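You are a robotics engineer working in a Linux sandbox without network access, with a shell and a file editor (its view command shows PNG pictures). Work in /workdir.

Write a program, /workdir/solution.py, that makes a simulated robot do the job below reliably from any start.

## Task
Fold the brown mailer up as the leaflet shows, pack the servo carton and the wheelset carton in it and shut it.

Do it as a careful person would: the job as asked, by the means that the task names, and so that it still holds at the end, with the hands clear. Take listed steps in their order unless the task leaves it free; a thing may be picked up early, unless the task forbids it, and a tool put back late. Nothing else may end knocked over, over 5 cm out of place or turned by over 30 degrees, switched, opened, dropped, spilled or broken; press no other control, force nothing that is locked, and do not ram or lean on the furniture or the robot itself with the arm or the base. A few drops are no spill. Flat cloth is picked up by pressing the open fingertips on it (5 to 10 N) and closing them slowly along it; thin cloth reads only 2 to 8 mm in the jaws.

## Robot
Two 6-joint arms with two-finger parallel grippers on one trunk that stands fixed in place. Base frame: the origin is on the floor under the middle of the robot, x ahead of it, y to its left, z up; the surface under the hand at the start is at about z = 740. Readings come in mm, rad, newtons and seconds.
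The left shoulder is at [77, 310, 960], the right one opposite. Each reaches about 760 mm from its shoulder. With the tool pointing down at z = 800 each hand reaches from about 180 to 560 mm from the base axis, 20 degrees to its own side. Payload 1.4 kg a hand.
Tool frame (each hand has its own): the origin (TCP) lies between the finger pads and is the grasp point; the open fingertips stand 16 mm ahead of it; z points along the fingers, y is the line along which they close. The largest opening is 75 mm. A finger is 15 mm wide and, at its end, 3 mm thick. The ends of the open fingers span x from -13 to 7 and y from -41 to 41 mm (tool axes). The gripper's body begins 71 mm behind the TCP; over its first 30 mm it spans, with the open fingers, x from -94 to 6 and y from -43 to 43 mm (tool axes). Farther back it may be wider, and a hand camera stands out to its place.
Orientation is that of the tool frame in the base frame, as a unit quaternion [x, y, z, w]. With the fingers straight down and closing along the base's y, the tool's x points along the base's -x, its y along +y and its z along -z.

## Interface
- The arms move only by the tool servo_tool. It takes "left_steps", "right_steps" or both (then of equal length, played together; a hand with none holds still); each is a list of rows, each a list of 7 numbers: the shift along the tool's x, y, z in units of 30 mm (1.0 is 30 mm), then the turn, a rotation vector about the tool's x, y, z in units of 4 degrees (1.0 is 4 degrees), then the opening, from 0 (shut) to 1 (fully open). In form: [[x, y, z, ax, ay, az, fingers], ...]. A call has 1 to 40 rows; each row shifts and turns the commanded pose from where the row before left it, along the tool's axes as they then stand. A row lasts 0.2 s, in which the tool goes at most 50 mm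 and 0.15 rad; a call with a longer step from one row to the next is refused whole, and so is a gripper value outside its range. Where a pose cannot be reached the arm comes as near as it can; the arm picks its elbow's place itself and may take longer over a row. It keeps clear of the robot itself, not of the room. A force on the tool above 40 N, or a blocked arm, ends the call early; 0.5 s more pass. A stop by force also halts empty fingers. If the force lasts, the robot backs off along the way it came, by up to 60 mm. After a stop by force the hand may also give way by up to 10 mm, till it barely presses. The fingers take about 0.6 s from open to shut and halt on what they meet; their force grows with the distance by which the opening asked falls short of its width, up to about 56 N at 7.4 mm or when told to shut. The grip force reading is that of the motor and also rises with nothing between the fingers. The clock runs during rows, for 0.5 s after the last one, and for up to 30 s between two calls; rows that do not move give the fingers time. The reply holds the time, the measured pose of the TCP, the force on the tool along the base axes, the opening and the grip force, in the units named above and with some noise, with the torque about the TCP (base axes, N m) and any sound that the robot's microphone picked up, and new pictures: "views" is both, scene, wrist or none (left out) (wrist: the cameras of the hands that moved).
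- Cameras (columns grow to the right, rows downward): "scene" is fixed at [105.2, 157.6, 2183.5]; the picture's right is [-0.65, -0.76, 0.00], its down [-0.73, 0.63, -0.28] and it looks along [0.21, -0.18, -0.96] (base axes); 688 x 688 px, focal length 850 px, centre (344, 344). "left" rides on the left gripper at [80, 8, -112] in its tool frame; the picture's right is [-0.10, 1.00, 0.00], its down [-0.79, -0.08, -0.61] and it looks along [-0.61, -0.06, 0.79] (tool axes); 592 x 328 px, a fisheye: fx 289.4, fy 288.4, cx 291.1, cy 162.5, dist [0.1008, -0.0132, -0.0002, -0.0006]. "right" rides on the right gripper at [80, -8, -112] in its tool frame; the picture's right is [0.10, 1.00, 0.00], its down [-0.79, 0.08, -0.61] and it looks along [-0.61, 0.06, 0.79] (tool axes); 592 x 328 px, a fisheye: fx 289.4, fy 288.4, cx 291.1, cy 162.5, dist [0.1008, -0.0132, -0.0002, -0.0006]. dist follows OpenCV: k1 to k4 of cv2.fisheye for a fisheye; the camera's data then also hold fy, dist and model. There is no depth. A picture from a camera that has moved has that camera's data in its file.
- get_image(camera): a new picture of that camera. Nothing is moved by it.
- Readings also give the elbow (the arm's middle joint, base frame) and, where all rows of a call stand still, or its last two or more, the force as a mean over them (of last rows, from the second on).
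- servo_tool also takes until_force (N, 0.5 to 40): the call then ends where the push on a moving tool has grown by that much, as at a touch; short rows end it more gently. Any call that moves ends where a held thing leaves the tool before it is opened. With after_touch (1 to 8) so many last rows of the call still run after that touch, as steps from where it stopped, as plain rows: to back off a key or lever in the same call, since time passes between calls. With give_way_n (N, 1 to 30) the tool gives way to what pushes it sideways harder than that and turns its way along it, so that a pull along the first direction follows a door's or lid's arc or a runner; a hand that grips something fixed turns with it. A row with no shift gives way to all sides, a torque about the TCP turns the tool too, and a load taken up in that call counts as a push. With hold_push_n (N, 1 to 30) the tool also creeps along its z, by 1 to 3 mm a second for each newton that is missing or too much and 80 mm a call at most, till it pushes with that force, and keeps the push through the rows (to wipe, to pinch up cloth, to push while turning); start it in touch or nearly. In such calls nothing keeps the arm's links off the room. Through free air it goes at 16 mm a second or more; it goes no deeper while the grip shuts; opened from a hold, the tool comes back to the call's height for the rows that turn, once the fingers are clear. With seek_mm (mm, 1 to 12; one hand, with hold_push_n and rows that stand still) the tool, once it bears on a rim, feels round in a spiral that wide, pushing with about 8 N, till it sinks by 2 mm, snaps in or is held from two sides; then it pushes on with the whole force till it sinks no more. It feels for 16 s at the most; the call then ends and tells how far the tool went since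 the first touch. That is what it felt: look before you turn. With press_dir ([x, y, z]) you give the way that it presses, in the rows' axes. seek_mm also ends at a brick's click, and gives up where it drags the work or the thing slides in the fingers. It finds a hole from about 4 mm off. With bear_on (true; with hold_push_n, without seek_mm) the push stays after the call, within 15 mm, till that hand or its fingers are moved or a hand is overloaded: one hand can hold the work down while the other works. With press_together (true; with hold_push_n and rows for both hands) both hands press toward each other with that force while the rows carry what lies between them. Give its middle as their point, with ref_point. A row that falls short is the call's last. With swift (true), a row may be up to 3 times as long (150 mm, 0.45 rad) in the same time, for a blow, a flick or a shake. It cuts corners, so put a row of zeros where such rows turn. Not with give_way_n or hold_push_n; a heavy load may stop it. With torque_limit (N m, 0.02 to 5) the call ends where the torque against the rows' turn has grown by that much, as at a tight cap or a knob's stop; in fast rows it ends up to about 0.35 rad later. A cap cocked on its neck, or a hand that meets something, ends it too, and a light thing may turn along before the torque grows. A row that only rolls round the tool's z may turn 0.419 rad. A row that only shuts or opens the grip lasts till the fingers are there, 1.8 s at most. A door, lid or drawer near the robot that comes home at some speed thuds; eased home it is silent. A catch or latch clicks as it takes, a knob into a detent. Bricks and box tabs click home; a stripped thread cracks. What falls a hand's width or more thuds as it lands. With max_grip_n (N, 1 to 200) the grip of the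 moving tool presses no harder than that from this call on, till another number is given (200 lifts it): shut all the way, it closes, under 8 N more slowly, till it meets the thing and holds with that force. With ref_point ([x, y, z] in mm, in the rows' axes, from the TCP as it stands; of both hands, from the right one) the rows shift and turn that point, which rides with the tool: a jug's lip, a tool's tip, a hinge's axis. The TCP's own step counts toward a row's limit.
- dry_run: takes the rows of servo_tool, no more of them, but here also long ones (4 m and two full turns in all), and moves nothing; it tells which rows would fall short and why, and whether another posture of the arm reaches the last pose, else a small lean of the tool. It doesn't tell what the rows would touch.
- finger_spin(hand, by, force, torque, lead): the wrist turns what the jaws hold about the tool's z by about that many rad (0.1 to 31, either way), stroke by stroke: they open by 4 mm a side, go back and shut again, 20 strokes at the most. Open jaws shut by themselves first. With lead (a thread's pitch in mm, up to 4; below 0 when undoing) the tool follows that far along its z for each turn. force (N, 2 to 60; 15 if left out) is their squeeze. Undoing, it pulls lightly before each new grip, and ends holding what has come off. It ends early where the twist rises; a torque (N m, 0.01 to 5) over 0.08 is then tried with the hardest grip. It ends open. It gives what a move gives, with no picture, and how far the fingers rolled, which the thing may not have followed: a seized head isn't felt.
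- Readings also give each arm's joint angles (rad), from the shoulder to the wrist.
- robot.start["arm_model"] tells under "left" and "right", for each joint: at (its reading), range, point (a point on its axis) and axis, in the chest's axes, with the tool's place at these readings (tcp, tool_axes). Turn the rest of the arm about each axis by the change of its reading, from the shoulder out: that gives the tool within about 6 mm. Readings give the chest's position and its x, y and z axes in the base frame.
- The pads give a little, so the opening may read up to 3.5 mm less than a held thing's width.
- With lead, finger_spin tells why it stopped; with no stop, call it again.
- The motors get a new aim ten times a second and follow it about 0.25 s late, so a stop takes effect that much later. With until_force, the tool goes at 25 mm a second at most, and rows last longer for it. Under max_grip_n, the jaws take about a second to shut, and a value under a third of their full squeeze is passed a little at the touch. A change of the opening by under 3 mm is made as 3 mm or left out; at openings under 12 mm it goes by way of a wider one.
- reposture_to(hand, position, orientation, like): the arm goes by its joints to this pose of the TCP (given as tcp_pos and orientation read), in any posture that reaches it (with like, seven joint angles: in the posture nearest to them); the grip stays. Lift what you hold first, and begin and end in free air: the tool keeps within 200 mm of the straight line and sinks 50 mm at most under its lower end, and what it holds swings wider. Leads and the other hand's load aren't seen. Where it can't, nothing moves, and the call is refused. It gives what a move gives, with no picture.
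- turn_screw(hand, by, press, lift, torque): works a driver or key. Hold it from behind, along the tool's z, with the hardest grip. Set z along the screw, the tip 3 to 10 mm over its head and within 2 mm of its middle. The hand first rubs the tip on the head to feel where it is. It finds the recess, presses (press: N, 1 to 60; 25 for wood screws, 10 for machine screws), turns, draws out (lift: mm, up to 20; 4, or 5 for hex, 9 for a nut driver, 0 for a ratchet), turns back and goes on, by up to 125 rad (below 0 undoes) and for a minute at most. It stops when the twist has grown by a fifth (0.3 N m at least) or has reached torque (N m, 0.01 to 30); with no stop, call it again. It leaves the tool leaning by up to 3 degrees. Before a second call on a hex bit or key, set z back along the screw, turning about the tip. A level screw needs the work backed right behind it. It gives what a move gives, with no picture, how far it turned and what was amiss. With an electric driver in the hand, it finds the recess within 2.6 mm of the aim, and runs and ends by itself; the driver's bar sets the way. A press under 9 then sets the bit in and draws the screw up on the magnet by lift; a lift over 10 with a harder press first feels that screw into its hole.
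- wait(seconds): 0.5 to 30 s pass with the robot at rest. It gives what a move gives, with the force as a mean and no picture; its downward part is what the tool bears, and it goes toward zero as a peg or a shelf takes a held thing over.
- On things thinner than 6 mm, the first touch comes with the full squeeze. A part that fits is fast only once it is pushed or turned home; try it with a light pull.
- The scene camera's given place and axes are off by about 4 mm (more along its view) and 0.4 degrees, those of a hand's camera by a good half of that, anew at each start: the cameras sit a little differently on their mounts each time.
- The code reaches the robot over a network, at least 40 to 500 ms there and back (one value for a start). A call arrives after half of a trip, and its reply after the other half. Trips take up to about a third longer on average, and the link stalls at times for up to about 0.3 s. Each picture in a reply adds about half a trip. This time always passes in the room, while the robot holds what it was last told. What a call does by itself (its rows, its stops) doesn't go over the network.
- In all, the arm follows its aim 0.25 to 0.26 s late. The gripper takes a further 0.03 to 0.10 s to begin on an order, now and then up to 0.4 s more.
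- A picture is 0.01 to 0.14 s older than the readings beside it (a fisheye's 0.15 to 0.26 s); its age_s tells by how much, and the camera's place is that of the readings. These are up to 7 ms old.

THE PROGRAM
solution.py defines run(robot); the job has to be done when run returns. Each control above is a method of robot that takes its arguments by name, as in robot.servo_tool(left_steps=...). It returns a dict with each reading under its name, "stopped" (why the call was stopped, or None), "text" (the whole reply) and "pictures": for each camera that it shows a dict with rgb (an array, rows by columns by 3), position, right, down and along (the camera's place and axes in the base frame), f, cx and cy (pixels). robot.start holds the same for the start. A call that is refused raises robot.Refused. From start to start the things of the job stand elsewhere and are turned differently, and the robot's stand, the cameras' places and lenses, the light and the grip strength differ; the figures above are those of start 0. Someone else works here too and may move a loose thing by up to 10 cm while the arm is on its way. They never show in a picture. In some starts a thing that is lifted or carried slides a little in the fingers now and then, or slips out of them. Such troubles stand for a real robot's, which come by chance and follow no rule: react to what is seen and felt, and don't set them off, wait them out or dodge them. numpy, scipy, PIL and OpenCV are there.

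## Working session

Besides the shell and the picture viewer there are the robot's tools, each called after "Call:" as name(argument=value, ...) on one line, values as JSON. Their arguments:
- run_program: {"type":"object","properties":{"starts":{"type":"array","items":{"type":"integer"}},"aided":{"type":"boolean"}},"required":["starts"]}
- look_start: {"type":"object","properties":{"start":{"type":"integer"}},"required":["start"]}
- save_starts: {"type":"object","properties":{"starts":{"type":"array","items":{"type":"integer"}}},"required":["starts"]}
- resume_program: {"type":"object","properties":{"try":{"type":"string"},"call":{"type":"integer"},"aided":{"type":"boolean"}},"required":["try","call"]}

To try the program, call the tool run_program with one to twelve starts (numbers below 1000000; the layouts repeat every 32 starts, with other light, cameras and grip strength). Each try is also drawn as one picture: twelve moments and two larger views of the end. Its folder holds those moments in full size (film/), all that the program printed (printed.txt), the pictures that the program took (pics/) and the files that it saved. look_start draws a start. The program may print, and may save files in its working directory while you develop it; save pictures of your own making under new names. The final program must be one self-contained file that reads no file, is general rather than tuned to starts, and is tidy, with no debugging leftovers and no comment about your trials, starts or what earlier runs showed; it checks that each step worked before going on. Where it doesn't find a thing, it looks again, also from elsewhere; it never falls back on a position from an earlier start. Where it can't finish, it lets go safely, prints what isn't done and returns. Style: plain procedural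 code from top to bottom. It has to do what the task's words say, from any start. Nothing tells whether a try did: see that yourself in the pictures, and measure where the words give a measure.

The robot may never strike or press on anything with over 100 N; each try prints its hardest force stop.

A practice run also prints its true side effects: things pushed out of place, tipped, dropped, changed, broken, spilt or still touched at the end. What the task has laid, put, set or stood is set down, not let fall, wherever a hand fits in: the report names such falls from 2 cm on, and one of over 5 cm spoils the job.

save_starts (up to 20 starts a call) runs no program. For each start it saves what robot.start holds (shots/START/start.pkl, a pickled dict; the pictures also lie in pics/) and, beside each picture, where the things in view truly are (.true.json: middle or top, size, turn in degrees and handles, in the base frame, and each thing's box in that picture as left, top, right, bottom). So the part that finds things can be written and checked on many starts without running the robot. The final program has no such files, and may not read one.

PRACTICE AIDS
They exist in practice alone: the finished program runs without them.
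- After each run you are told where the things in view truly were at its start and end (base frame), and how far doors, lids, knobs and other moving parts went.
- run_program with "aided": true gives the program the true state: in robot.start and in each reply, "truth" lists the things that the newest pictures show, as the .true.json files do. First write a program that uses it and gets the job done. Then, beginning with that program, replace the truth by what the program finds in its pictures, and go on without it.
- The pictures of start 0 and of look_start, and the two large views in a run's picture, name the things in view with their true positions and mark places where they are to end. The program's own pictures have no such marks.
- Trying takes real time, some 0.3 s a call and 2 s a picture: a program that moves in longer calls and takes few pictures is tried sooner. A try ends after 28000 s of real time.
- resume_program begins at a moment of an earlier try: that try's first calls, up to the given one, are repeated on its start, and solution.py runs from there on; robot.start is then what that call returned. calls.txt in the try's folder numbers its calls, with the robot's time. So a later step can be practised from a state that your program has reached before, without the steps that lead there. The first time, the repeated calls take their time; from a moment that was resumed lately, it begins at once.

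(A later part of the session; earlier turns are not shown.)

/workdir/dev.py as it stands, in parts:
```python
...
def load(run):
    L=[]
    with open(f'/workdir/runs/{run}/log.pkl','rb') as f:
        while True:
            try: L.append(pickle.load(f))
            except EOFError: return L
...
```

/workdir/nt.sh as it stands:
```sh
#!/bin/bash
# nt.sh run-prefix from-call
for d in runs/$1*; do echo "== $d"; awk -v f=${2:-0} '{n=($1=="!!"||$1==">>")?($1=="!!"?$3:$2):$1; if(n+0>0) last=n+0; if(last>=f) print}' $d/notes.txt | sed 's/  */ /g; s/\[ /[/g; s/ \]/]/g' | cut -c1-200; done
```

```bash
cd /workdir && ./nt.sh 041 0 | cut -c1-190
```

```text
== runs/041_start15
15 look [460.8 -40.2 -12.4] err [-5.2 7.8 -0.4] wrong 34 [] | 
cal [463.6 -48. -12.2] 314.0 [0.8, 3.2, 2.1, 2.9, 2.5, 10.7, 4.0, 2.2, 3.9, 2.7, 3.0]
18 71 hover [493.7 255.4 -20.3] [490.9 257.5 -20.1] MISS 21.0
21 78 took 43.4 6.2
25 84 put 43.4 l [-158.9 423.1 7.6] f [1.2 0.5 -2.4]
31 92 hover [536.3 -374.1 -8.4] [532.7 -375. -8.]
34 99 took 37.4 8.3
38 104 put 37.4 r [7.2 357.7 6.9] f [0.9 0. -1.6]
42 look [463.9 -48. -12.2] err [-2.1 -0. -0.2] wrong 34 [] | 
44 look [463.4 -48. -12.2] err [-2.6 -0. -0.2] wrong 4 [] | 
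52 look [409.3 17.1 -47.6] err [-2.7 1.1 0.4] wrong 0 [] | 
60 look [404.3 27.4 -69.2] err [-2.7 0.4 -0.2] wrong 46 [] | 
67 look [397.3 35. -74.7] err [-3.7 0. 0.3] wrong 78 [] | 
72 152 hold r [81. -24.4 0.5] f [0.5 0.4 -12.4]
73 look [397.6 35. -74.7] err [-3.4 0. 0.3] wrong 200 [] | 
76 158 edge l [-130. 22.4 -2.5] f [10.6 0.1 -8.5]
77 160 peel 28 polar 27 168 l [-95.7 28.4 72.1] f [6.9 -0.4 -0.5]
78 161 peel 43 polar 42 169 l [-70.9 28. 110.4] f [6.6 -0.1 -2.8]
81 167 under l [-107.9 25. 2.5] f [-0.6 0.1 0.7]
86 174 hold r [0.9 -22. 0.5] f [0.4 -0.1 -12.8]
87 177 push polar 141 47 l [-17.6 28.2 31.4] f [2.8 -0.2 -6.7]
90 look [400.2 33.8 -75.8] err [-2.8 0.8 0.2] wrong 12 [930, 213] bw=8 fw=83 | BW=8.2 FW=81.8
94 197 hold l [-24.1 195.2 -0.4] f [-0.5 -0.3 -12.5]
98 look [400.2 33.4 -75.8] err [-2.8 0.4 0.2] wrong 44 [] bw=8 fw=82 | BW=8.2 FW=81.8
!! stopped 99 stopped in row 9 (right hand): the force on the tool passed its limit at 40 N (the readings are from after the
99 204 under r [284.8 -26.1 -0.1] f [0.8 0.7 1.3]
100 211 push polar 149 144 r [-70. -20.5 75.] f [0.4 0. 0.5]
106 look [387.2 283.3 -19.6] err [-81.8 12.3 137.4] wrong 7225 [-13724, 2666] bw=-36 fw=82 | BW=15.6 FW=80.9
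110 243 hold l [26.3 186.6 -0.3] f [-10.2 1.2 -18.5]
112 look [391.1 306.5 -16.9] err [-75.9 36.5 138.1] wrong 3293 [] bw=-43 fw=83 | FW=80.9
113 254 under r [105.3 149.8 10.1] f [-0.2 -0. 0.] MISS 251.2
114 262 push polar 163 180 r [-117.6 115.7 54.4] f [1.1 1.6 2.1] MISS 223.4
!! stopped 117 stopped in row 4 (left hand): the force on the tool passed its limit at 41 N (the readings are from after the 
120 look [378. 280.2 -14.8] err [-83. 10.2 138.2] wrong 8874 [-2791, -2080] bw=-37 fw=84 | BW=15.2 FW=80.9
124 294 hold l [-27.9 189.5 0.1] f [0.4 0.3 -13.9] MISS 184.9
126 look [355.9 308. -5.4] err [-107.1 39. 148.6] wrong 5854 [] bw=-34 fw=84 | BW=15.6
127 306 under r [64.8 150.3 18.1] f [-0.4 0.9 1.1] MISS 286.5
128 314 push polar 163 197 r [-134.4 107. 59.2] f [0.3 0.1 1.8] MISS 255.5
134 look [400.9 211.5 53.6] err [-61.1 -57.5 207.6] wrong 7896 [4442, 6708] bw=90 fw=84 | BW=13.7 FW=80.9
140 354 pinched 0.0 l [-53.7 1.7 47.8] f [2.6 2.3 6.8] MISS 207.2
 >> 143 ["left hand out of reach, approached as far as the arm can: row 12 (row 12: the arm would meet the robot's body; short by 13.0 mm and 0.087 rad)"]
regain left True [20.8 -12.8 -4.4]
== runs/041_start2
15 look [355.3 49.2 -36.] err [0.3 1.2 0.] wrong 55 [] | 
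cal [359.8 51.1 -35.8] 220.0 [0.6, 3.4, 6.4, 7.1, 4.2, 3.6, 5.5, 7.0, 2.8, 5.0]
18 69 hover [382.7 348.3 -69.3] [375.9 350.4 -71.2] MISS 5.3
21 76 took 42.8 12.1
25 82 put 42.8 l [-172.8 305.2 12.3] f [1.5 1.2 -4.7]
31 94 hover [447. -262.6 86.4] [443.3 -268.2 87.3]
34 101 took 37.4 7.4
38 108 put 37.6 r [291.3 345.3 7.1] f [1.1 -0.7 -2.4]
42 look [359.8 51.1 -35.8] err [4.8 3.1 0.2] wrong 30 [] | 
44 look [359.5 51.1 -35.8] err [4.5 3.1 0.2] wrong 45 [] | 
52 look [381.8 38.9 -63.8] err [3.8 3.9 0.2] wrong 27 [] | 
60 look [392.1 35.7 -73.7] err [4.1 3.7 0.3] wrong 24 [] | 
65 148 hold r [83. -23.6 -0.8] f [-0. 0.4 -13.3]
66 look [392.4 35.7 -73.7] err [4.4 3.7 0.3] wrong 32 [] | 
69 154 edge l [-117. 23.1 -3.5] f [7.5 0.5 -4.]
70 156 peel 28 polar 28 167 l [-94.1 28.2 74.] f [6.9 -0.3 -1.7]
71 157 peel 43 polar 43 167 l [-69.1 29.3 109.7] f [6.4 -0.3 -2.5]
74 163 under l [-108.5 24.3 4.1] f [0.5 0.2 -0.5]
79 171 hold r [1.8 -22.7 0.] f [0.7 0.3 -12.2]
80 174 push polar 140 49 l [-16.3 27.5 33.1] f [2.6 -0.4 -7.7]
83 look [394.5 34.5 -74.8] err [3.5 3.5 0.2] wrong 0 [880, 244] bw=9 fw=82 | BW=8.3 FW=81.7
87 194 hold l [-25.5 193. -1.1] f [-0.9 -0.4 -11.5]
91 look [394.5 34.5 -74.8] err [3.5 3.5 0.2] wrong 0 [] bw=9 fw=82 | BW=8.3 FW=81.7
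92 202 under r [252.3 -28.9 3.9] f [-1.1 -0.8 -0.7]
93 208 push polar 146 154 r [-73. -28.8 88.6] f [-0.8 -0.3 -2.]
99 look [394.1 35.7 -75.1] err [4.1 3.7 -0.1] wrong 0 [865, 250] bw=79 fw=82 | BW=79.6 FW=81.7 lid=3.1
105 239 pinched 2.8 l [-60.5 -1.3 45.1] f [-0.2 0.1 1.7]
113 look [412.9 48.1 -22.6] err [3.9 4.1 0.4] wrong 0 [] bw=77 | FW=80.4
120 266 pinched 2.8 r [-58.9 23. 46.5] f [0.3 -0.8 -1.]
124 look [422.7 -2.3 0.2] err [4.7 3.7 0.2] wrong 0 [] bw=76 | BW=76.0 FW=89.5 lid=2.5
128 282 flap polar 144 33 l [-34.3 58.3 19.5] f [-0.9 -0.6 -0.5]
132 293 flap polar 131 33 l [34.9 63.6 24.] f [1.1 -1. -0.2]
135 300 nudged l [39.2 117. 120.9] f [-1.1 0.7 0.4]
139 look [422.2 -2.3 0.4] err [5.2 3.7 0.4] wrong 0 [475] bw=80 | BW=79.8 FW=89.9 LBE=75.4 LFE=81.9 lid=3.1
144 look [422.7 -2.3 0.8] err [4.7 3.7 -0.2] wrong 0 [] bw=79 | LBE=75.4 LFE=81.9
151 326 pinched 2.8 l [-58.3 50.1 45.4] f [-0.3 0.3 1.2]
153 look [426.3 -2. 0.6] err [4.3 4. 0.6] wrong 0 [] bw=77 | BW=77.8 FW=89.1 LBE=75.4 LFE=81.8 lid=2.8
156 336 flap polar 143 32 r [-34.9 59.7 19.1] f [0.1 -2.3 -1.3]
160 347 flap polar 136 31 r [37.7 63.1 27.4] f [1.2 -1.2 -0.3] MISS 1.3
163 354 nudged r [39.4 115.3 123.5] f [-0.8 0.8 -0.]
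167 look [425.2 -2. -0.2] err [4.2 4. -0.2] wrong 0 [468] bw=80 | BW=80.1 FW=89.4 LBE=75.4 LFE=81.8 lid=3.1 RFE=82.5
171 366 edge r [-2.8 229. -2.5] f [0.3 -6.6 -5.3]
172 369 peel 28 polar 34 112 r [6. 181.6 59.3] f [-0.5 -1. -0.4]
175 374 under r [-3.1 198.6 3.1] f [-0.1 1. 1.]
176 378 up polar 88 107 r [-3.7 92.7 108.9] f [1.1 -1.2 -0.5]
177 383 rolled r [8.3 83.7 34.8] f [1.7 -2.2 -4.9]
178 386 squeezed 22.6 r [25.9 73.7 22.9] f [4.6 0.1 -7.2]
179 388 palm 8 w 22.4 lean 52.5 r [28. 75. 26.2] f [6. -0.1 -11.8]
180 391 palm 16 w 21.6 lean 52.8 r [29.4 76.9 25.] f [5.3 0.1 -15.9]
181 393 palm 22 w 19.8 lean 52.0 r [24.9 80.5 18.6] f [5.7 0.3 -19.9]
182 396 palm 27 w 17.6 lean 51.9 r [24.7 83. 17.5] f [5.1 0.5 -22.2]
183 398 palm 31 w 14.0 lean 51.8 r [23.9 85.4 16.2] f [5.2 0.5 -24.8]
!! stopped 184 stopped in row 5 (right hand): the force on the tool passed its limit at 43 N (the readings are from after the
184 400 palm 34 w 11.2 lean 53.6 r [30.8 80.7 26.] f [1.8 -0.4 -2.8]
189 look [434.4 2.2 1.8] err [5.4 4.2 0.8] wrong 0 [-7241, -7918] bw=79 row=49 rwt=43 riw=54 | BW=79.8 FW=89.2 LBE=75.3 LFE=81.8 lid=2.6 RFE=85.8 RIW=64.3 RWT=37.9
!! stopped 191 stopped in row 4 (right hand): the force on the tool passed its limit at 40 N (the readings are from after the
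191 411 under r [-8.6 216.2 -1.] f [-0.5 1.2 1.2]
192 414 up polar 84 54 r [-5.2 93.9 55.2] f [1.1 -2.5 -0.9]
193 419 rolled r [5.4 83.1 32.8] f [1.3 -1.7 -3.2]
194 422 squeezed 21.6 r [29.1 73.3 25.9] f [3.2 0.4 -5.6]
195 424 palm 8 w 21.6 lean 52.2 r [30.8 76.4 20.2] f [-0.9 1.3 -4.]
196 426 palm 16 w 21.2 lean 52.5 r [30.2 77.3 19.3] f [0. 1.3 -10.4]
197 429 palm 22 w 19.2 lean 51.7 r [25.8 81.5 13.] f [0.1 1.4 -14.]
198 431 palm 27 w 14.4 lean 51.5 r [25. 85. 10.5] f [-1.3 1.5 -15.5]
199 433 palm 31 w 12.4 lean 51.6 r [24. 84.6 10.2] f [-0.6 1.6 -18.7]
200 435 palm 34 w 10.8 lean 51.5 r [24.3 86.2 9.9] f [-1.5 1.7 -19.3]
205 look [441.4 2.7 2.2] err [4.4 5.7 0.2] wrong 0 [-7298, -7994] bw=77 row=50 rwt=37 riw=58 | BW=78.8 FW=87.3 LBE=75.3 LFE=81.7 lid=2.1 RFE=84.3 RIW=72.2 RWT=37.8
207 448 under r [-2.2 201.2 2.5] f [1.7 -0.7 -0.1]
208 450 up polar 83 53 r [-3.9 94.7 54.5] f [1.3 -3. -1.2]
209 455 rolled r [5.2 83.2 32.4] f [-0. -1.1 -1.3]
210 458 squeezed 23.6 r [28.8 71.2 29.5] f [4. 0.5 -6.4]
211 460 palm 8 w 23.6 lean 53.4 r [31.1 72.9 23.7] f [1.4 1.3 -8.2]
212 463 palm 16 w 23.6 lean 53.4 r [30.3 74.1 20.7] f [1.3 1.5 -12.9]
213 465 palm 22 w 21.2 lean 52.9 r [27.4 76. 17.3] f [2.4 1.4 -17.6]
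214 467 palm 27 w 20.6 lean 52.4 r [24.4 79.3 12.] f [2.6 1.4 -21.1]
215 468 palm 31 w 18.4 lean 52.3 r [23.9 80. 10.9] f [2.7 1.5 -23.4]
216 470 palm 34 w 17.8 lean 52.2 r [23.2 80.5 10.4] f [2.7 1.6 -25.1]
221 look [442.5 4. 2.7] err [4.5 6. 0.7] wrong 0 [-7244, -8046] bw=77 row=49 rwt=38 riw=58 | BW=78.4 FW=87.3 LBE=75.2 LFE=81.7 LOW=1.7 lid=1.9 RFE=84.3 RIW=72.5 RWT=37.8
223 482 under r [-3.6 201. 0.4] f [1.2 -0.5 0.2]
224 485 up polar 86 54 r [-6. 91.8 55.2] f [0.8 -1. 0.2]
225 490 rolled r [4.1 82.1 32.2] f [1. -1.3 -3.2]
!! stopped 226 stopped in row 2 (right hand): the held thing left the tool; the commanded pose is now the measured one
227 494 squeezed 23.4 r [32.4 68.2 30.6] f [5.1 0.3 -8.6]
228 497 palm 8 w 23.6 lean 54.0 r [33.8 70.1 27.] f [2.9 1. -9.9]
229 499 palm 16 w 23.4 lean 53.9 r [33.1 71.4 20.3] f [1.8 1.5 -13.9]
230 502 palm 22 w 22.4 lean 53.5 r [30.5 73.8 17.4] f [2.2 1.5 -17.8]
231 504 palm 27 w 21.2 lean 53.0 r [28.6 75.2 12.7] f [1.8 1.7 -20.1]
232 505 palm 31 w 20.4 lean 52.7 r [28. 76.6 11.1] f [1.1 1.8 -21.4]
233 507 palm 34 w 19.4 lean 52.7 r [27.7 77.3 11.5] f [1.5 1.8 -23.6]
238 look [449.4 9.6 3.5] err [4.4 4.6 0.5] wrong 0 [-7265, -7989] bw=77 row=50 rwt=39 riw=55 | BW=78.4 FW=86.2 LBE=75.2 LFE=81.7 lid=1.9 RFE=83.4 RIW=72.5 RWT=37.8
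STOP the right side wall does not lock
```

View /workdir/runs/041_start15/film.png

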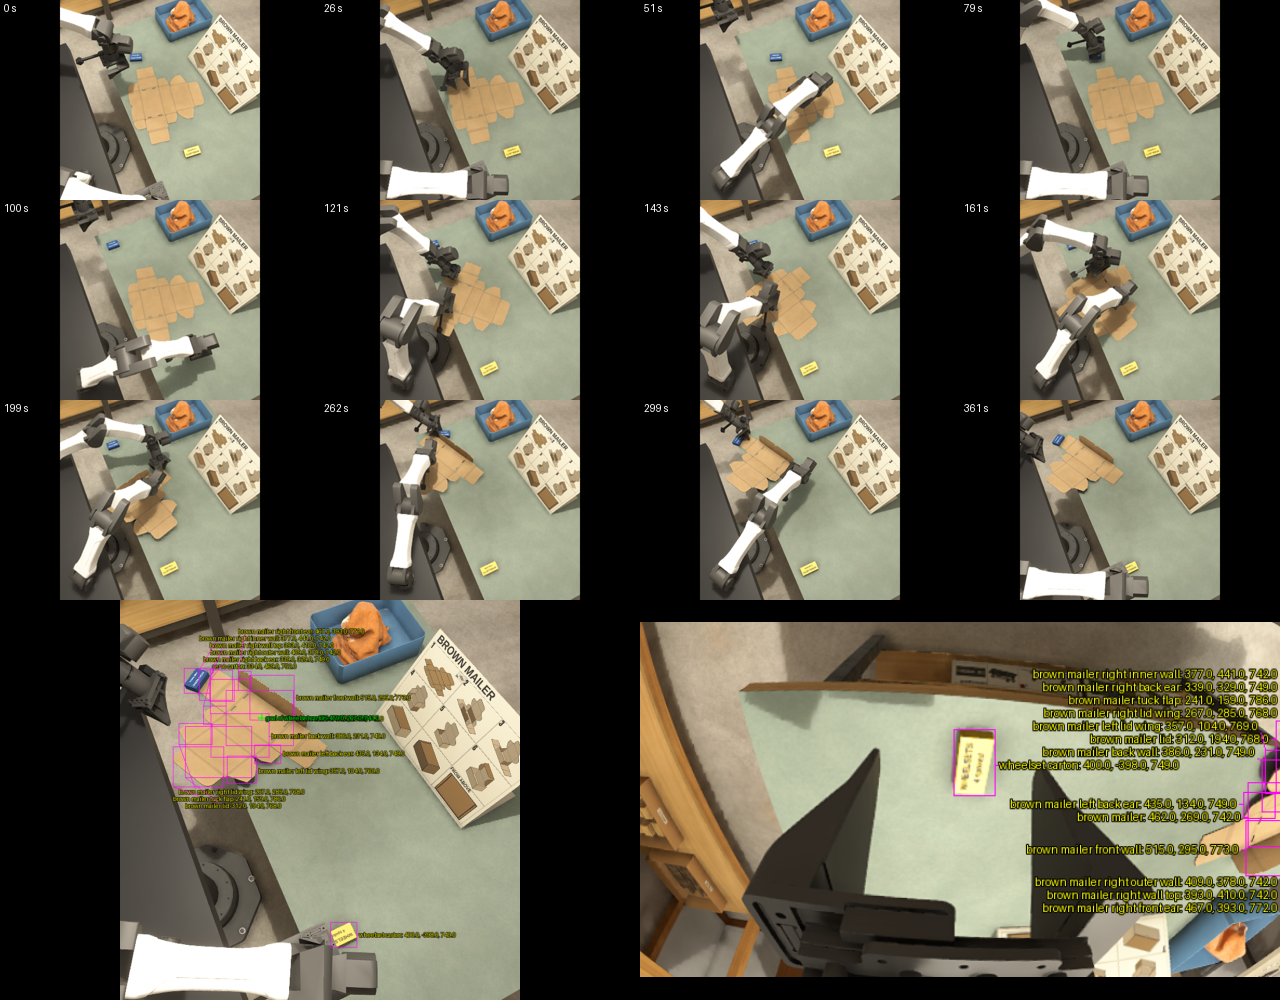

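```bash
cd /workdir; ls runs | tail -8; ./nt.sh 039 160 | cut -c1-200; grep -n "def roll_side" -A48 steps040.py
```

```text
036_start15
037_start15
038_start15
039_start15
040_start15
040_start2
041_start15
041_start2
== runs/039_start15
160 ~ FW=90
161 362 side done r [-15.1 83.2 80.1] f [0.1 0.4 1.3] [425. 3. 1.] 
162 362 side [425. 3. 1.] 
```

```bash
cd /workdir && ./nt.sh 039 135 | cut -c1-200; grep -n "def fold_side" -A48 steps040.py
```

```text
== runs/039_start15
138 301 edge r [-2.2 230.7 -1.3] f [0.3 -7. -6.1] [416. -4. -1.] 
139 ~ ROW=4 RIW=22 RWT=35
139 303 peel 28 polar 33 117 r [3.8 186. 63.] f [-0. -1.8 -2.3] [417. -1. 0.] 
140 ~ ROW=-0 RIW=4 RWT=11
140 305 off r [-2.6 251.5 33.] f [0.1 -0.5 -0.2] [417. -1. 0.] 
142 ~ RIW=7 RWT=14
142 309 under r [-2.1 200.8 3.4] f [0.1 -0.3 0.1] [417. -1. 0.] 
143 ~ RFE=86 ROW=46 RIW=12 RWT=24
143 311 up polar 59 107 r [-1.2 142.7 94.] f [0.4 -1.5 -0.] [417. -1. 0.] 
144 ~ RFE=88 BW=77 ROW=72 RBE=84
144 313 up polar 88 107 r [-1.1 92.1 108.8] f [0.2 -0.5 -0.4] [417. -1. 0.] 
145 ~ RFE=90 ROW=90 RIW=16 RWT=30 RBE=91
145 320 roll r [-6.1 87.5 57.2] f [2.6 -4.6 -1.9] [417. -1. 0.] 
146 ~ RIW=25 RWT=61 RBE=95
146 322 roll r [-2.4 85.7 58.4] f [1.7 -2.8 -2.1] [417. -1. 0.] 
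147 ~ RIW=57 RWT=67 RBE=96
147 325 roll r [4.8 84.2 46.8] f [1.4 -3. -3.8] [418. 0. 0.] 
148 ~ RIW=93 RWT=60 RBE=93
148 326 roll r [8.6 84.5 32.3] f [1.4 -2.3 -4.] [418. 0. 0.] 
149 ~ RIW=113 RWT=56 RBE=90
149 329 squeezed 17.9 r [22.1 76.7 16.6] f [4.8 -0.2 -5.9] [419. 1. 1.] 
150 ~ BW=78
150 331 palm 18.7 11.6 lean 42.0 r [23.9 78.2 15.7] f [4. -0.2 -4.2] [419. 1. 1.] 
151 332 palm 17.9 7.7 lean 46.5 r [26.2 78.3 19.6] f [4.5 -0.5 -5.4] [419. 1. 1.] 
152 ~ RIW=112 RWT=60
152 334 palm 15.0 6.8 lean 47.3 r [27. 78.9 19.5] f [4.8 -0.4 -10.4] [419. 1. 1.] 
153 ~ BW=80 RWT=65
153 337 palm 11.4 6.2 lean 48.3 r [26.6 80.7 18.4] f [4.4 -0.1 -13.4] [419. 1. 1.] 
154 ~ RIW=111 RWT=69
154 340 palm 9.6 7.4 lean 47.7 r [22.7 84.1 13.] f [3.8 0.3 -16.3] [419. 1. 1.] 
155 ~ BW=81 RIW=108 RWT=72
155 342 palm 9.4 5.8 lean 47.4 r [21.2 84.9 10.9] f [3.9 0.7 -19.8] [419. 1. 1.] 
156 ~ FW=91 BW=83 RIW=92 RWT=88
 >> 156 ['heard: click, click']
156 348 palm 9.5 7.3 lean 50.9 r [22.6 84.2 13.7] f [3. 0.6 -16.9] [419. 1. 1.] 
157 ~ RIW=90 RWT=90
!! stopped 157 stopped in row 3 (right hand): the force on the tool passed its limit at 42 N (the readings are from after the
157 349 palm 9.8 7.5 lean 55.7 r [32.1 81.2 27.8] f [2.1 -0.5 -2.9] [419. 1. 1.] 
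158 ~ BW=88
!! stopped 158 stopped in row 17 (right hand): the force on the tool passed its limit at 40 N (the readings are from after th
158 353 palm 9.6 7.1 lean 61.7 r [35.5 79.8 35.] f [2.6 -0.6 -2.8] [420. 1. 1.] 
!! stopped 159 stopped in row 19 (right hand): the force on the tool passed its limit at 41 N (the readings are from after th
159 358 palm 9.8 7.5 lean 63.2 r [36. 79.7 36.1] f [-0.5 0.8 0.4] [420. 1. 1.] 
160 ~ FW=90
161 362 side done r [-15.1 83.2 80.1] f [0.1 0.4 1.3] [425. 3. 1.] 
162 362 side [425. 3. 1.] 
301:def fold_side(hand):
302-    """Stands the outer wall up, rolls the inner wall over the ears and squeezes it home."""
303-    crease, low = ((0, 88, 1.5), (0, 1, 0), (0, 0, 1)), (53, 10, 0)
304-    STATE['heard'] = []
305-    move(hand, way(hand, (0, 235, 50), (12, 0, 0), .4, 1), speed=200, rest=0)
306-    peel(hand, ((0, 88, 0), (0, 1, 0), (0, 0, 1)), 136, 0, 5.5, ((2, 5, 10, 16, 22, 28),))
307-    move(hand, way(hand, (0, 250, 25), low), way(hand, (0, 240, 5), low), rest=0)
308-    move(hand, way(hand, (0, 200, 5), low), speed=80, views='wrist')
309-    note('under', hand)
310-    for stage in ((15, 30, 45, 60), (75, 88)):
311-        move(hand, *[on_arc(hand, crease, a, 105, low, 1.5) for a in stage], speed=90, views='wrist')
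312-        note('up polar %.0f %.0f' % polar(hand, crease), hand)
313-    expect({hand + ' outer wall': 90, hand + ' wall top': 90, hand + ' inner wall': 90, hand + ' front ear': 90, hand + ' back ear': 90})
314-    for stage in ((((103, 60), (70, 114), 15, 2), ((92, 52), (50, 102), 24, 3)), (((91, 56), (37, 72), 33, 3),),
315-                  (((91, 38), (45, 38), 33, 3),), (((91, 20), (62, 20), 33, 2),)):
316-        move(hand, *[straddle(hand, *s) for s in stage], speed=50, views='wrist')
317-        note('roll', hand, 1)
318-    move(hand, way(hand, (27, 83, 12), (0, 38, 0), .3), way(hand, (27, 84, 10), (0, 38, 0), 0), speed=40, rest=8, views='wrist', max_grip_n=10)
319-    note('squeezed %.1f' % STATE['reply'][hand + '_width'], hand)
320-    ARM[hand]['bearing'] = vec(3, 0, -75)
321-    for newtons in (8, 16, 22, 27, 31, 34):
322-        move(hand, way(hand, (27, 84, 12), (0, 51, 0), 0, 0, (0, 0, -newtons)), speed=40, rest=3, views='wrist')
323-        R = true_pose(hand, joints(hand))[1]
324-        note('palm %.1f %.1f lean %.1f' % (STATE['reply'][hand + '_width'], STATE['reply'][hand + '_grip_force'], np.degrees(np.arccos(-R[2, 2]))), hand)
325-        if 'click' in str(STATE['heard']) and newtons > 20:
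326-            break
327-    move(hand, way(hand, (27, 84, 13), (0, 50, 0), 0), way(hand, (27, 84, 14), (0, 46, 0), .4), rest=2)
328-    ARM[hand]['bearing'] = TIP
329-    move(hand, way(hand, (0, 85, 90), (0, 36, 0), .4), views='wrist')
330-    note('side done', hand)
331-    if 'click' not in str(STATE['heard']) and hasattr(STATE['robot'], 'fresh'):
332-        raise Stop('no click')
333-
334-
335-def locate(name):
336-    """Looks for a carton from above and, failing that, from both hands in several places."""
337-    for spot in (None, (280, 430), (300, 250), (420, 300), (200, 330)):
338-        if spot:
339-            play({hand: swing(hand, vec(spot[0], spot[1] * s, 1020), DOWN, 1) for hand, s in SIDE.items()}, rest=2)
340-        found = find_carton(name, snap('scene')) or find_carton(name, snap(*SIDE))
341-        if found:
342-            return found
343-    raise Stop(f'the {name} is nowhere to be seen')
344-
345-
346-def over_carton(hand, pose, lean, height):
347-    """A waypoint across a carton's width, of the two the one that suits the arm better."""
348-    def strain(R):
349-        q, miss = solve_joints(hand, p, R)
```

```bash
cd /workdir && cat > /tmp/c3.py <<'E'
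import sys; sys.path.insert(0,'/workdir')
import dev,numpy as np
for run,a,b in (('039_start15',144,158),('041_start2',176,184)):
    L=dev.load(run)
    for n in range(a,b+1):
        name,kw,r=L[n]
        T={x['name'].replace('brown mailer ',''):x.get('now') for x in r.get('truth') or []}
        print(n,name,len(kw.get('right_steps',[])),'g',round(kw['right_steps'][-1][6]*75,1) if 'right_steps' in kw else '',kw.get('max_grip_n'),'w',r['right_width'],'gf',r['right_grip_force'],'F',r['right_contact_force'],'T',r['right_torque'],'| LF',r['left_contact_force'],[T.get('right '+k) for k in ('outer wall','wall top','inner wall')] if r.get('pictures') else '')
E
python3 /tmp/c3.py; python3 sheet.py 039_start15 145 156 r 4
```

```text
144 servo_tool 5 g 0.0 None w 0.0 gf 0.2 F [5.3, -0.9, -1.3] T [0.01, 0.0, 0.06] | LF [-1.2, 0.4, 10.2] [72.4, 24.9, 12.8]
145 servo_tool 8 g 65.3 None w 64.0 gf 0.6 F [1.8, -4.4, 0.2] T [-0.03, 0.07, 0.11] | LF [-1.1, 0.8, 10.8] [90.4, 29.9, 16.4]
146 servo_tool 10 g 56.3 None w 58.0 gf 0.0 F [-6.2, -6.2, 2.3] T [0.12, -0.01, 0.03] | LF [-1.4, 0.6, 11.1] [90.4, 61.1, 25.1]
147 servo_tool 6 g 46.0 None w 45.8 gf 2.4 F [-6.1, -7.4, 5.0] T [0.09, 0.01, -0.02] | LF [-1.4, 0.4, 10.7] [90.4, 67.2, 56.6]
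148 servo_tool 3 g 29.0 None w 28.9 gf 3.1 F [-2.3, -1.3, 8.2] T [-0.11, 0.03, -0.02] | LF [-1.7, 2.6, 10.4] [90.4, 60.5, 92.6]
149 servo_tool 13 g 0.0 10 w 17.9 gf 8.5 F [-5.6, 0.5, 10.8] T [0.03, 0.07, 0.03] | LF [-0.1, 0.7, 9.8] [89.7, 56.3, 113.4]
150 servo_tool 5 g 0.0 None w 18.7 gf 11.6 F [0.5, 1.2, 7.8] T [0.17, 0.84, 0.14] | LF [-1.7, 1.5, 10.0] [89.6, 55.7, 113.5]
151 servo_tool 5 g 0.0 None w 17.9 gf 7.7 F [-3.6, -0.9, 17.7] T [0.1, 1.29, 0.09] | LF [-0.2, -0.5, 8.7] [89.6, 57.3, 112.6]
152 servo_tool 7 g 0.0 None w 15.0 gf 6.8 F [-3.9, -2.6, 22.4] T [0.14, 1.36, 0.15] | LF [-0.6, 0.9, 10.4] [89.8, 60.5, 112.3]
153 servo_tool 7 g 0.0 None w 11.4 gf 6.2 F [-4.5, -1.3, 28.0] T [0.05, 2.03, 0.04] | LF [-1.1, 0.4, 9.7] [90.0, 65.0, 111.7]
154 servo_tool 7 g 0.0 None w 9.6 gf 7.4 F [-4.2, -1.3, 29.8] T [0.13, 1.58, 0.05] | LF [0.2, 0.1, 10.1] [90.0, 68.6, 110.7]
155 servo_tool 7 g 0.0 None w 9.4 gf 5.8 F [-5.7, 0.4, 36.0] T [0.06, 1.7, -0.04] | LF [-1.3, -0.7, 9.5] [89.9, 71.6, 108.5]
156 servo_tool 5 g 0.0 None w 9.5 gf 7.3 F [-3.3, -0.1, 37.2] T [-0.02, 2.78, -0.28] | LF [-0.6, -0.4, 9.5] [89.6, 88.5, 91.9]
157 servo_tool 5 g 0.0 None w 9.8 gf 7.5 F [-2.1, -2.1, 7.2] T [0.18, 0.83, 0.21] | LF [0.4, -0.2, 0.8] [89.6, 90.0, 90.4]
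158 servo_tool 21 g 0.0 None w 9.6 gf 7.1 F [-0.8, -0.9, 7.1] T [-0.05, 1.05, -0.03] | LF [1.0, 1.3, 0.0] [89.8, 90.5, 89.9]
176 servo_tool 13 g 0.0 None w 0.0 gf 36.4 F [6.3, -1.6, -2.1] T [0.11, 0.06, 0.09] | LF [-0.7, 0.6, 8.1] 
177 servo_tool 24 g 29.0 200 w 28.2 gf 3.5 F [-1.2, -2.0, 8.6] T [-0.07, 0.03, -0.04] | LF [-1.6, 0.6, 9.1] 
178 servo_tool 13 g 0.0 10 w 22.6 gf 5.3 F [-3.3, 0.3, 9.8] T [0.09, 0.13, 0.07] | LF [-1.3, 1.1, 8.1] 
179 servo_tool 8 g 0.0 None w 22.4 gf 9.1 F [-4.1, -2.2, 21.2] T [0.19, 1.38, 0.37] | LF [0.0, 0.5, 9.1] 
180 servo_tool 8 g 0.0 None w 21.6 gf 6.2 F [-5.2, -1.8, 26.1] T [0.11, 1.34, 0.34] | LF [-0.3, -0.9, 7.4] 
181 servo_tool 7 g 0.0 None w 19.8 gf 6.8 F [-4.6, -2.7, 31.1] T [0.21, 1.49, 0.36] | LF [-0.6, -0.2, 6.5] 
182 servo_tool 7 g 0.0 None w 17.6 gf 5.4 F [-3.9, -2.6, 33.9] T [0.22, 1.66, 0.26] | LF [-0.3, 0.3, 6.9] 
183 servo_tool 6 g 0.0 None w 14.0 gf 6.5 F [-6.2, -3.1, 38.3] T [0.4, 1.67, 0.41] | LF [0.0, -0.7, 5.5] 
184 servo_tool 5 g 0.0 None w 11.2 gf 7.3 F [-1.6, -0.3, 7.3] T [0.09, 0.71, -0.03] | LF [0.1, 1.2, -1.5] 
```

View /workdir/v/a.png

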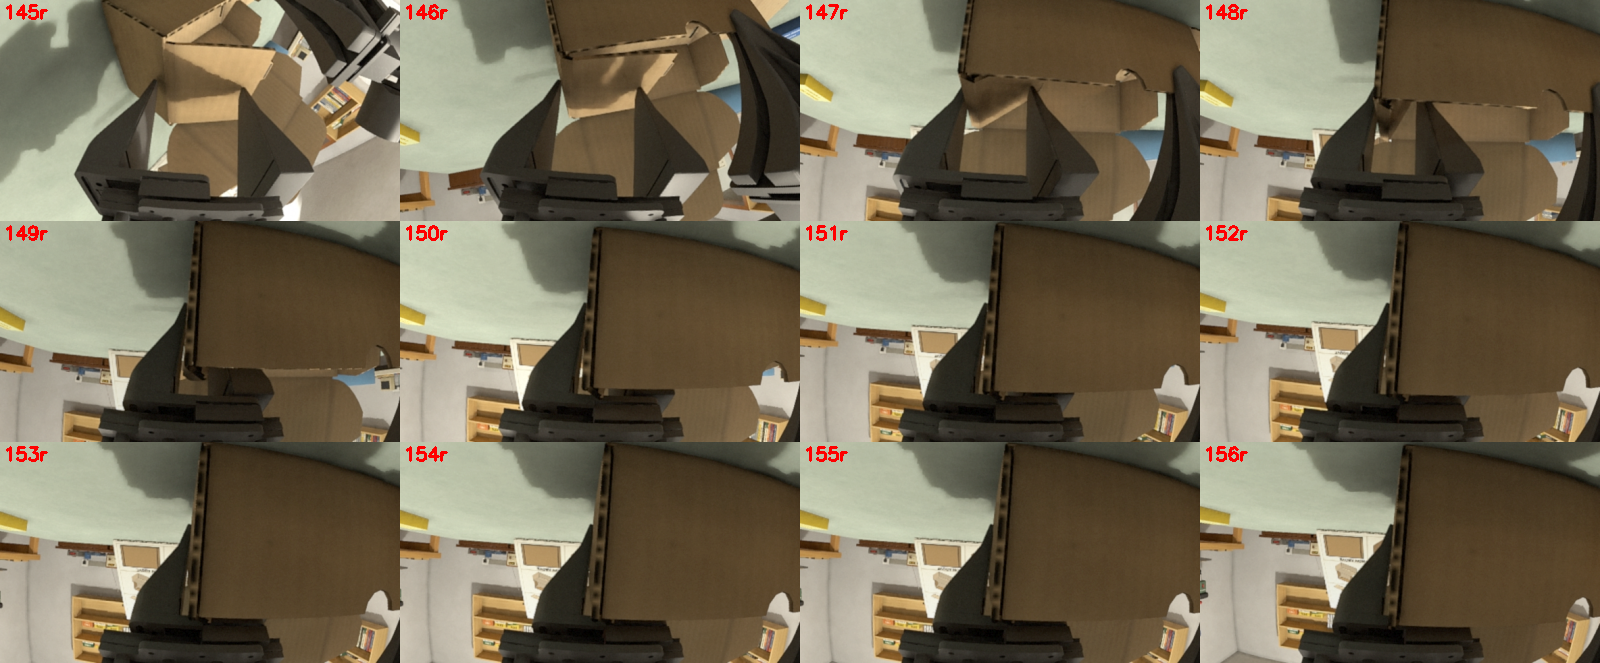

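```bash
cd /workdir && for r in 033 034 035 036 037 038; do ./nt.sh $r 147 | cut -c1-130 | head -34; done
```

```text
== runs/033_start15
150 320 edge r [-3.9 222.2 -1.4] f [0.7 -5.5 -5.1] [422. -5. 0.] 
151 ~ LFE=78 LBE=87 ROW=2 RIW=25 RWT=35
151 322 peel 28 polar 33 117 r [1.9 186.5 62.3] f [0.2 -2. -2.7] [425. -4. 2.] 
152 ~ ROW=0 RIW=8 RWT=13
152 324 off r [-0.5 252.9 31.1] f [-0.2 -0.8 -1.1] [425. -4. 2.] 
154 328 under r [-3.8 200.1 3.5] f [-0. 0.1 0.5] [425. -4. 2.] 
155 ~ ROW=45 RIW=15 RWT=24 RBE=80
155 331 up polar 59 107 r [-2.4 142.8 93.3] f [0.6 -1.8 -0.4] [425. -4. 2.] 
156 ~ RFE=86 ROW=72 RBE=86
156 332 up polar 87 107 r [-1.3 93.5 108.5] f [0.7 -1.5 -0.7] [425. -4. 2.] 
157 ~ RFE=90 ROW=90 RIW=20 RWT=30 RBE=91
157 335 roll r [-6.1 88.9 56.2] f [2.6 -5.4 -2.8] [425. -4. 2.] 
158 ~ LFE=77 RFE=92 RIW=24 RWT=66 RBE=92
158 337 roll r [-0.9 86.8 57.8] f [0.8 -2.5 -0.9] [426. -3. 3.] 
159 ~ RFE=93 LBE=86 RIW=46 RWT=79
159 340 roll r [5. 84.9 47.3] f [1.5 -3.1 -4.] [427. -2. 3.] 
160 ~ RIW=77 RWT=80 RBE=90
!! stopped 160 stopped in row 3 (right hand): the held thing left the tool; the commanded 
160 342 roll r [8.8 86.7 30.7] f [0. -0. 0.] [427. -2. 3.] 
161 ~ RFE=90 RIW=94 RWT=76
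161 350 squeezed 16.1 r [4. 80.1 31.3] f [-0.9 0.4 1.] [425. -3. 2.] 
162 ~ RFE=91 RIW=96 RWT=75
162 352 slid 16.4 7.8 r [3.7 79.5 25.9] f [0.3 0.1 -5.8] [424. -3. 3.] 
163 354 slid 16.6 8.6 r [2.8 78.4 23.] f [-0.3 0.5 -9.8] [423. -2. 3.] 
164 ~ LFE=74 RFE=90 RIW=110 RWT=70
164 357 slid 9.5 39.4 r [-8.2 84.2 3.2] f [-4.1 1.8 -4.5] [420. -4. 3.] 
165 359 slid 9.9 4.2 r [-11. 84.7 1.2] f [-4.1 1.9 -9.7] [420. -4. 3.] 
167 ~ RIW=109
167 363 side done r [-10.8 80.9 89.3] f [0.3 0.3 -0.5] [421. -4. 3.] 
168 363 side [421. -4. 3.] 
169 ~ LBE=76
172 374 alone [420. -4. 3.] 
176 ~ RIW=106 RWT=73
== runs/034_start15
150 320 edge r [-3.9 222.2 -1.4] f [0.7 -5.5 -5.1] [422. -5. 0.] 
151 ~ LFE=78 LBE=87 ROW=2 RIW=25 RWT=35
151 322 peel 28 polar 33 117 r [1.9 186.5 62.3] f [0.2 -2. -2.7] [425. -4. 2.] 
152 ~ ROW=0 RIW=8 RWT=13
152 324 off r [-0.5 252.9 31.1] f [-0.2 -0.8 -1.1] [425. -4. 2.] 
154 328 under r [-3.8 200.1 3.5] f [-0. 0.1 0.5] [425. -4. 2.] 
155 ~ ROW=45 RIW=15 RWT=24 RBE=80
155 331 up polar 59 107 r [-2.4 142.8 93.3] f [0.6 -1.8 -0.4] [425. -4. 2.] 
156 ~ RFE=86 ROW=72 RBE=86
156 332 up polar 87 107 r [-1.3 93.5 108.5] f [0.7 -1.5 -0.7] [425. -4. 2.] 
157 ~ RFE=90 ROW=90 RIW=20 RWT=30 RBE=91
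157 335 roll r [-6.1 88.9 56.2] f [2.6 -5.4 -2.8] [425. -4. 2.] 
158 ~ LFE=77 RFE=92 RIW=24 RWT=66 RBE=92
158 337 roll r [-0.9 86.8 57.8] f [0.8 -2.5 -0.9] [426. -3. 3.] 
159 ~ RFE=93 LBE=86 RIW=46 RWT=79
159 340 roll r [5. 84.9 47.3] f [1.5 -3.1 -4.] [427. -2. 3.] 
160 ~ RIW=77 RWT=80 RBE=90
!! stopped 160 stopped in row 3 (right hand): the held thing left the tool; the commanded 
160 342 roll r [8.8 86.7 30.7] f [0. -0. 0.] [427. -2. 3.] 
161 ~ RFE=90 RIW=94 RWT=76
161 350 squeezed 16.1 r [4. 80.1 31.3] f [-0.9 0.4 1.] [425. -3. 2.] 
162 ~ RFE=91 RIW=96 RWT=75
162 352 slid 16.4 7.8 r [3.7 79.5 25.9] f [0.3 0.1 -5.8] [424. -3. 3.] 
163 354 slid 16.6 8.6 r [2.8 78.4 23.] f [-0.3 0.5 -9.8] [423. -2. 3.] 
164 ~ LFE=74 RFE=90 RIW=110 RWT=70
164 357 slid 9.5 39.4 r [-8.2 84.2 3.2] f [-4.1 1.8 -4.5] [420. -4. 3.] 
165 359 slid 9.9 4.2 r [-11. 84.7 1.2] f [-4.1 1.9 -9.7] [420. -4. 3.] 
167 ~ RIW=109
167 363 side done r [-10.8 80.9 89.3] f [0.3 0.3 -0.5] [421. -4. 3.] 
168 363 side [421. -4. 3.] 
169 ~ LBE=76
172 374 alone [420. -4. 3.] 
176 ~ RIW=106 RWT=73
== runs/035_start15
150 320 edge r [-3.9 222.2 -1.4] f [0.7 -5.5 -5.1] [422. -5. 0.] 
151 ~ LFE=78 LBE=87 ROW=2 RIW=25 RWT=35
151 322 peel 28 polar 33 117 r [1.9 186.5 62.3] f [0.2 -2. -2.7] [425. -4. 2.] 
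152 ~ ROW=0 RIW=8 RWT=13
152 324 off r [-0.5 252.9 31.1] f [-0.2 -0.8 -1.1] [425. -4. 2.] 
154 328 under r [-3.8 200.1 3.5] f [-0. 0.1 0.5] [425. -4. 2.] 
155 ~ ROW=45 RIW=15 RWT=24 RBE=80
155 331 up polar 59 107 r [-2.4 142.8 93.3] f [0.6 -1.8 -0.4] [425. -4. 2.] 
156 ~ RFE=86 ROW=72 RBE=86
156 332 up polar 87 107 r [-1.3 93.5 108.5] f [0.7 -1.5 -0.7] [425. -4. 2.] 
157 ~ RFE=90 ROW=90 RIW=20 RWT=30 RBE=91
157 335 roll r [-6.1 88.9 56.2] f [2.6 -5.4 -2.8] [425. -4. 2.] 
158 ~ LFE=77 RFE=92 RIW=24 RWT=66 RBE=92
158 337 roll r [-0.9 86.8 57.8] f [0.8 -2.5 -0.9] [426. -3. 3.] 
159 ~ RFE=93 LBE=86 RIW=46 RWT=79
159 340 roll r [5. 84.9 47.3] f [1.5 -3.1 -4.] [427. -2. 3.] 
160 ~ RIW=77 RWT=80 RBE=90
!! stopped 160 stopped in row 3 (right hand): the held thing left the tool; the commanded 
160 342 roll r [8.8 86.7 30.7] f [0. -0. 0.] [427. -2. 3.] 
161 ~ RFE=90 RIW=94 RWT=76
161 350 squeezed 16.1 r [4. 80.1 31.3] f [-0.9 0.4 1.] [425. -3. 2.] 
162 ~ RFE=91 RIW=96 RWT=75
162 352 slid 16.4 7.8 r [3.7 79.5 25.9] f [0.3 0.1 -5.8] [424. -3. 3.] 
163 354 slid 16.6 8.6 r [2.8 78.4 23.] f [-0.3 0.5 -9.8] [423. -2. 3.] 
164 ~ LFE=74 RFE=90 RIW=110 RWT=70
164 357 slid 9.5 39.4 r [-8.2 84.2 3.2] f [-4.1 1.8 -4.5] [420. -4. 3.] 
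165 359 slid 9.9 4.2 r [-11. 84.7 1.2] f [-4.1 1.9 -9.7] [420. -4. 3.] 
167 ~ RIW=109
167 363 side done r [-10.8 80.9 89.3] f [0.3 0.3 -0.5] [421. -4. 3.] 
168 363 side [421. -4. 3.] 
169 ~ LBE=76
172 374 alone [420. -4. 3.] 
176 ~ RIW=106 RWT=73
== runs/036_start15
150 320 edge r [-3.9 222.2 -1.4] f [0.7 -5.5 -5.1] [422. -5. 0.] 
151 ~ LFE=78 LBE=87 ROW=2 RIW=25 RWT=35
151 322 peel 28 polar 33 117 r [1.9 186.5 62.3] f [0.2 -2. -2.7] [425. -4. 2.] 
152 ~ ROW=0 RIW=8 RWT=13
152 324 off r [-0.5 252.9 31.1] f [-0.2 -0.8 -1.1] [425. -4. 2.] 
154 328 under r [-3.8 200.1 3.5] f [-0. 0.1 0.5] [425. -4. 2.] 
155 ~ ROW=45 RIW=15 RWT=24 RBE=80
155 331 up polar 59 107 r [-2.4 142.8 93.3] f [0.6 -1.8 -0.4] [425. -4. 2.] 
156 ~ RFE=86 ROW=72 RBE=86
156 332 up polar 87 107 r [-1.3 93.5 108.5] f [0.7 -1.5 -0.7] [425. -4. 2.] 
157 ~ RFE=90 ROW=90 RIW=20 RWT=30 RBE=91
157 335 roll r [-6.1 88.9 56.2] f [2.6 -5.4 -2.8] [425. -4. 2.] 
158 ~ LFE=77 RFE=92 RIW=24 RWT=66 RBE=92
158 337 roll r [-0.9 86.8 57.8] f [0.8 -2.5 -0.9] [426. -3. 3.] 
159 ~ RFE=93 LBE=86 RIW=46 RWT=79
159 340 roll r [5. 84.9 47.3] f [1.5 -3.1 -4.] [427. -2. 3.] 
160 ~ RIW=77 RWT=80 RBE=90
!! stopped 160 stopped in row 3 (right hand): the held thing left the tool; the commanded 
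160 342 roll r [8.8 86.7 30.7] f [0. -0. 0.] [427. -2. 3.] 
161 ~ RFE=90 RIW=94 RWT=76
161 350 squeezed 16.1 r [4. 80.1 31.3] f [-0.9 0.4 1.] [425. -3. 2.] 
162 ~ RFE=91 RIW=96 RWT=75
162 352 slid 16.4 7.8 r [3.7 79.5 25.9] f [0.3 0.1 -5.8] [424. -3. 3.] 
163 354 slid 16.6 8.6 r [2.8 78.4 23.] f [-0.3 0.5 -9.8] [423. -2. 3.] 
164 ~ LFE=74 RFE=90 RIW=110 RWT=70
164 357 slid 9.5 39.4 r [-8.2 84.2 3.2] f [-4.1 1.8 -4.5] [420. -4. 3.] 
165 359 slid 9.9 4.2 r [-11. 84.7 1.2] f [-4.1 1.9 -9.7] [420. -4. 3.] 
167 ~ RIW=109
167 363 side done r [-10.8 80.9 89.3] f [0.3 0.3 -0.5] [421. -4. 3.] 
168 363 side [421. -4. 3.] 
169 ~ LBE=76
172 374 alone [420. -4. 3.] 
176 ~ RIW=106 RWT=73
== runs/037_start15
147 ~ RIW=17 RWT=58 RBE=92
147 323 roll 30 2 r [-2.7 87.7 56.1] f [0.1 -0.9 -3.2] [418. 0. 0.] 
148 ~ ROW=89 RIW=36 RWT=71
148 325 roll 28 2 r [-5. 90.7 49.2] f [-1.2 -0. -9.1] [418. 0. 0.] 
149 ~ RIW=76 RWT=66
!! stopped 149 stopped in row 4 (right hand): the held thing left the tool; the commanded pose is now the measured one
150 ~ FW=91 RIW=89 RWT=64 RBE=89
150 328 roll 23 2 r [-16.1 91.1 37.1] f [-0.5 0. -10.8] [413. -2. -1.] 
151 ~ RIW=109 RWT=58
151 330 roll 19 6 r [-16.2 89.3 19.4] f [-0.2 0.1 -7.7] [412. -4. -1.] 
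152 ~ BW=78 ROW=90 RIW=115
152 332 roll 16 7 r [-14.7 88.7 3.4] f [0.6 -0.6 -9.1] [412. -4. -1.] 
153 ~ RIW=121 RWT=56
153 332 roll 12 13 r [-14.8 88.9 2.9] f [1.3 0.2 -10.8] [412. -4. -1.] 
154 ~ RIW=116 RWT=51
155 ~ LOW=1 RFE=87 ROW=51 RIW=67 RWT=35 RBE=78
155 336 side done r [-12.6 86. 89.7] f [-0.6 0.4 1.8] [416. -7. -1.] 
156 336 side [416. -7. -1.] 
== runs/038_start15
147 ~ RIW=57 RWT=67 RBE=96
147 325 roll r [4.8 84.2 46.8] f [1.4 -3. -3.8] [418. 0. 0.] 
148 ~ RIW=93 RWT=60 RBE=93
148 326 roll r [8.6 84.5 32.3] f [1.4 -2.3 -4.] [418. 0. 0.] 
149 ~ RIW=113 RWT=56 RBE=90
149 329 squeezed 17.9 r [22.1 76.7 16.6] f [4.8 -0.2 -5.9] [419. 1. 1.] 
150 ~ BW=78
150 331 palm 18.7 11.6 lean 42.0 r [23.9 78.2 15.7] f [4. -0.2 -4.2] [419. 1. 1.] 
151 332 palm 17.9 7.7 lean 46.5 r [26.2 78.3 19.6] f [4.5 -0.5 -5.4] [419. 1. 1.] 
152 ~ RIW=112 RWT=60
152 334 palm 15.0 6.8 lean 47.3 r [27. 78.9 19.5] f [4.8 -0.4 -10.4] [419. 1. 1.] 
153 ~ BW=80 RWT=65
153 337 palm 11.4 6.2 lean 48.3 r [26.6 80.7 18.4] f [4.4 -0.1 -13.4] [419. 1. 1.] 
154 ~ RIW=111 RWT=69
154 340 palm 9.6 7.4 lean 47.7 r [22.7 84.1 13.] f [3.8 0.3 -16.3] [419. 1. 1.] 
155 ~ BW=81 RIW=108 RWT=72
155 342 palm 9.4 5.8 lean 47.4 r [21.2 84.9 10.9] f [3.9 0.7 -19.8] [419. 1. 1.] 
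157 346 side done r [-7.6 82.7 91.5] f [-0.3 0.1 0.] [419. 1. 1.] 
158 346 side [419. 1. 1.] 
```

```bash
cd /workdir && cat > /tmp/c4.py <<'E'
import sys; sys.path.insert(0,'/workdir')
import dev,numpy as np,re,glob,os
for d in sorted(glob.glob('runs/03[0-9]_*')):
    run=os.path.basename(d)
    try: L=dev.load(run)
    except Exception as e: print(run,e); continue
    print(run,len(L),[(n,re.findall('heard: (.*)',r.get('text',''))) for n,(_,_,r) in enumerate(L) if 'heard' in r.get('text','')])
for run,a,b in (('033_start15',155,200),('035_start15',168,200),('036_start15',168,200)):
  L=dev.load(run); print(run)
  for n in range(a,min(b,len(L))):
    name,kw,r=L[n]
    T={x['name'].replace('brown mailer ',''):x.get('now') for x in r.get('truth') or []}
    if r.get('pictures'): print(n,r['t'],name,kw.get('max_grip_n'),'w',r['right_width'],'gf',r['right_grip_force'],'F',r['right_contact_force'],[T.get(k) for k in ('front wall','back wall','right outer wall','right wall top','right inner wall','right back ear')])
E
python3 /tmp/c4.py
```

```text
030_start15 153 []
031_start15 165 []
032_start15 169 []
033_start15 187 []
034_start15 209 []
035_start15 225 []
036_start15 226 [(215, ['click, click'])]
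037_start15 157 []
038_start15 159 []
039_start15 163 [(156, ['click, click'])]
033_start15
155 330.6 servo_tool None w 0.0 gf 44.2 F [5.6, -2.6, -2.4] [None, 84.6, 44.9, 23.6, 14.9, 80.5]
156 332.3 servo_tool None w 0.0 gf 43.7 F [5.0, -2.1, -1.1] [None, 84.6, 72.5, 24.2, 15.4, 86.5]
157 334.6 servo_tool None w 63.8 gf 1.2 F [2.8, -4.2, -1.0] [None, 84.6, 90.4, 30.2, 19.6, 90.6]
158 337.2 servo_tool None w 58.0 gf 1.1 F [-5.3, -6.8, 1.3] [81.9, 84.6, 90.5, 66.5, 23.7, 92.4]
159 339.6 servo_tool None w 45.2 gf 1.8 F [-5.4, -6.5, 3.2] [82.0, 84.7, 90.5, 78.7, 46.4, 92.5]
160 341.5 servo_tool None w 27.9 gf 1.5 F [-0.6, -0.9, 0.7] [82.0, 84.6, 90.3, 80.0, 76.6, 89.8]
161 350.4 servo_tool 7 w 16.1 gf 6.3 F [2.7, 2.2, 0.1] [81.8, 84.4, 89.4, 76.4, 93.9, 89.4]
162 352.4 servo_tool None w 16.4 gf 7.8 F [-3.4, -1.7, 12.6] [82.0, 84.5, 89.9, 74.9, 95.7, 89.5]
163 354.5 servo_tool None w 16.6 gf 8.6 F [-1.4, -1.1, 14.8] [82.1, 84.5, 89.9, 74.7, 95.9, 89.5]
164 357.3 servo_tool None w 9.5 gf 39.4 F [0.6, 0.4, 12.3] [82.2, 84.1, 90.1, 70.2, 109.9, 89.7]
165 359.3 servo_tool None w 9.9 gf 4.2 F [1.3, -0.4, 17.4] [82.2, 84.1, 89.9, 70.3, 109.8, 89.5]
166 361.4 servo_tool None w 29.6 gf 0.0 F [0.7, -1.5, 2.3] [82.2, 84.1, 89.9, 70.3, 109.6, 89.5]
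167 363.0 servo_tool None w 29.8 gf 0.1 F [0.2, -1.2, -3.2] [None, 84.0, 89.8, 70.4, 108.7, 89.5]Traceback (most recent call last):
  File "/tmp/c4.py", line 13, in <module>
    if r.get('pictures'): print(n,r['t'],name,kw.get('max_grip_n'),'w',r['right_width'],'gf',r['right_grip_force'],'F',r['right_contact_force'],[T.get(k) for k in ('front wall','back wall','right outer wall','right wall top','right inner wall','right back ear')])
                                  ~^^^^^
KeyError: 't'
```

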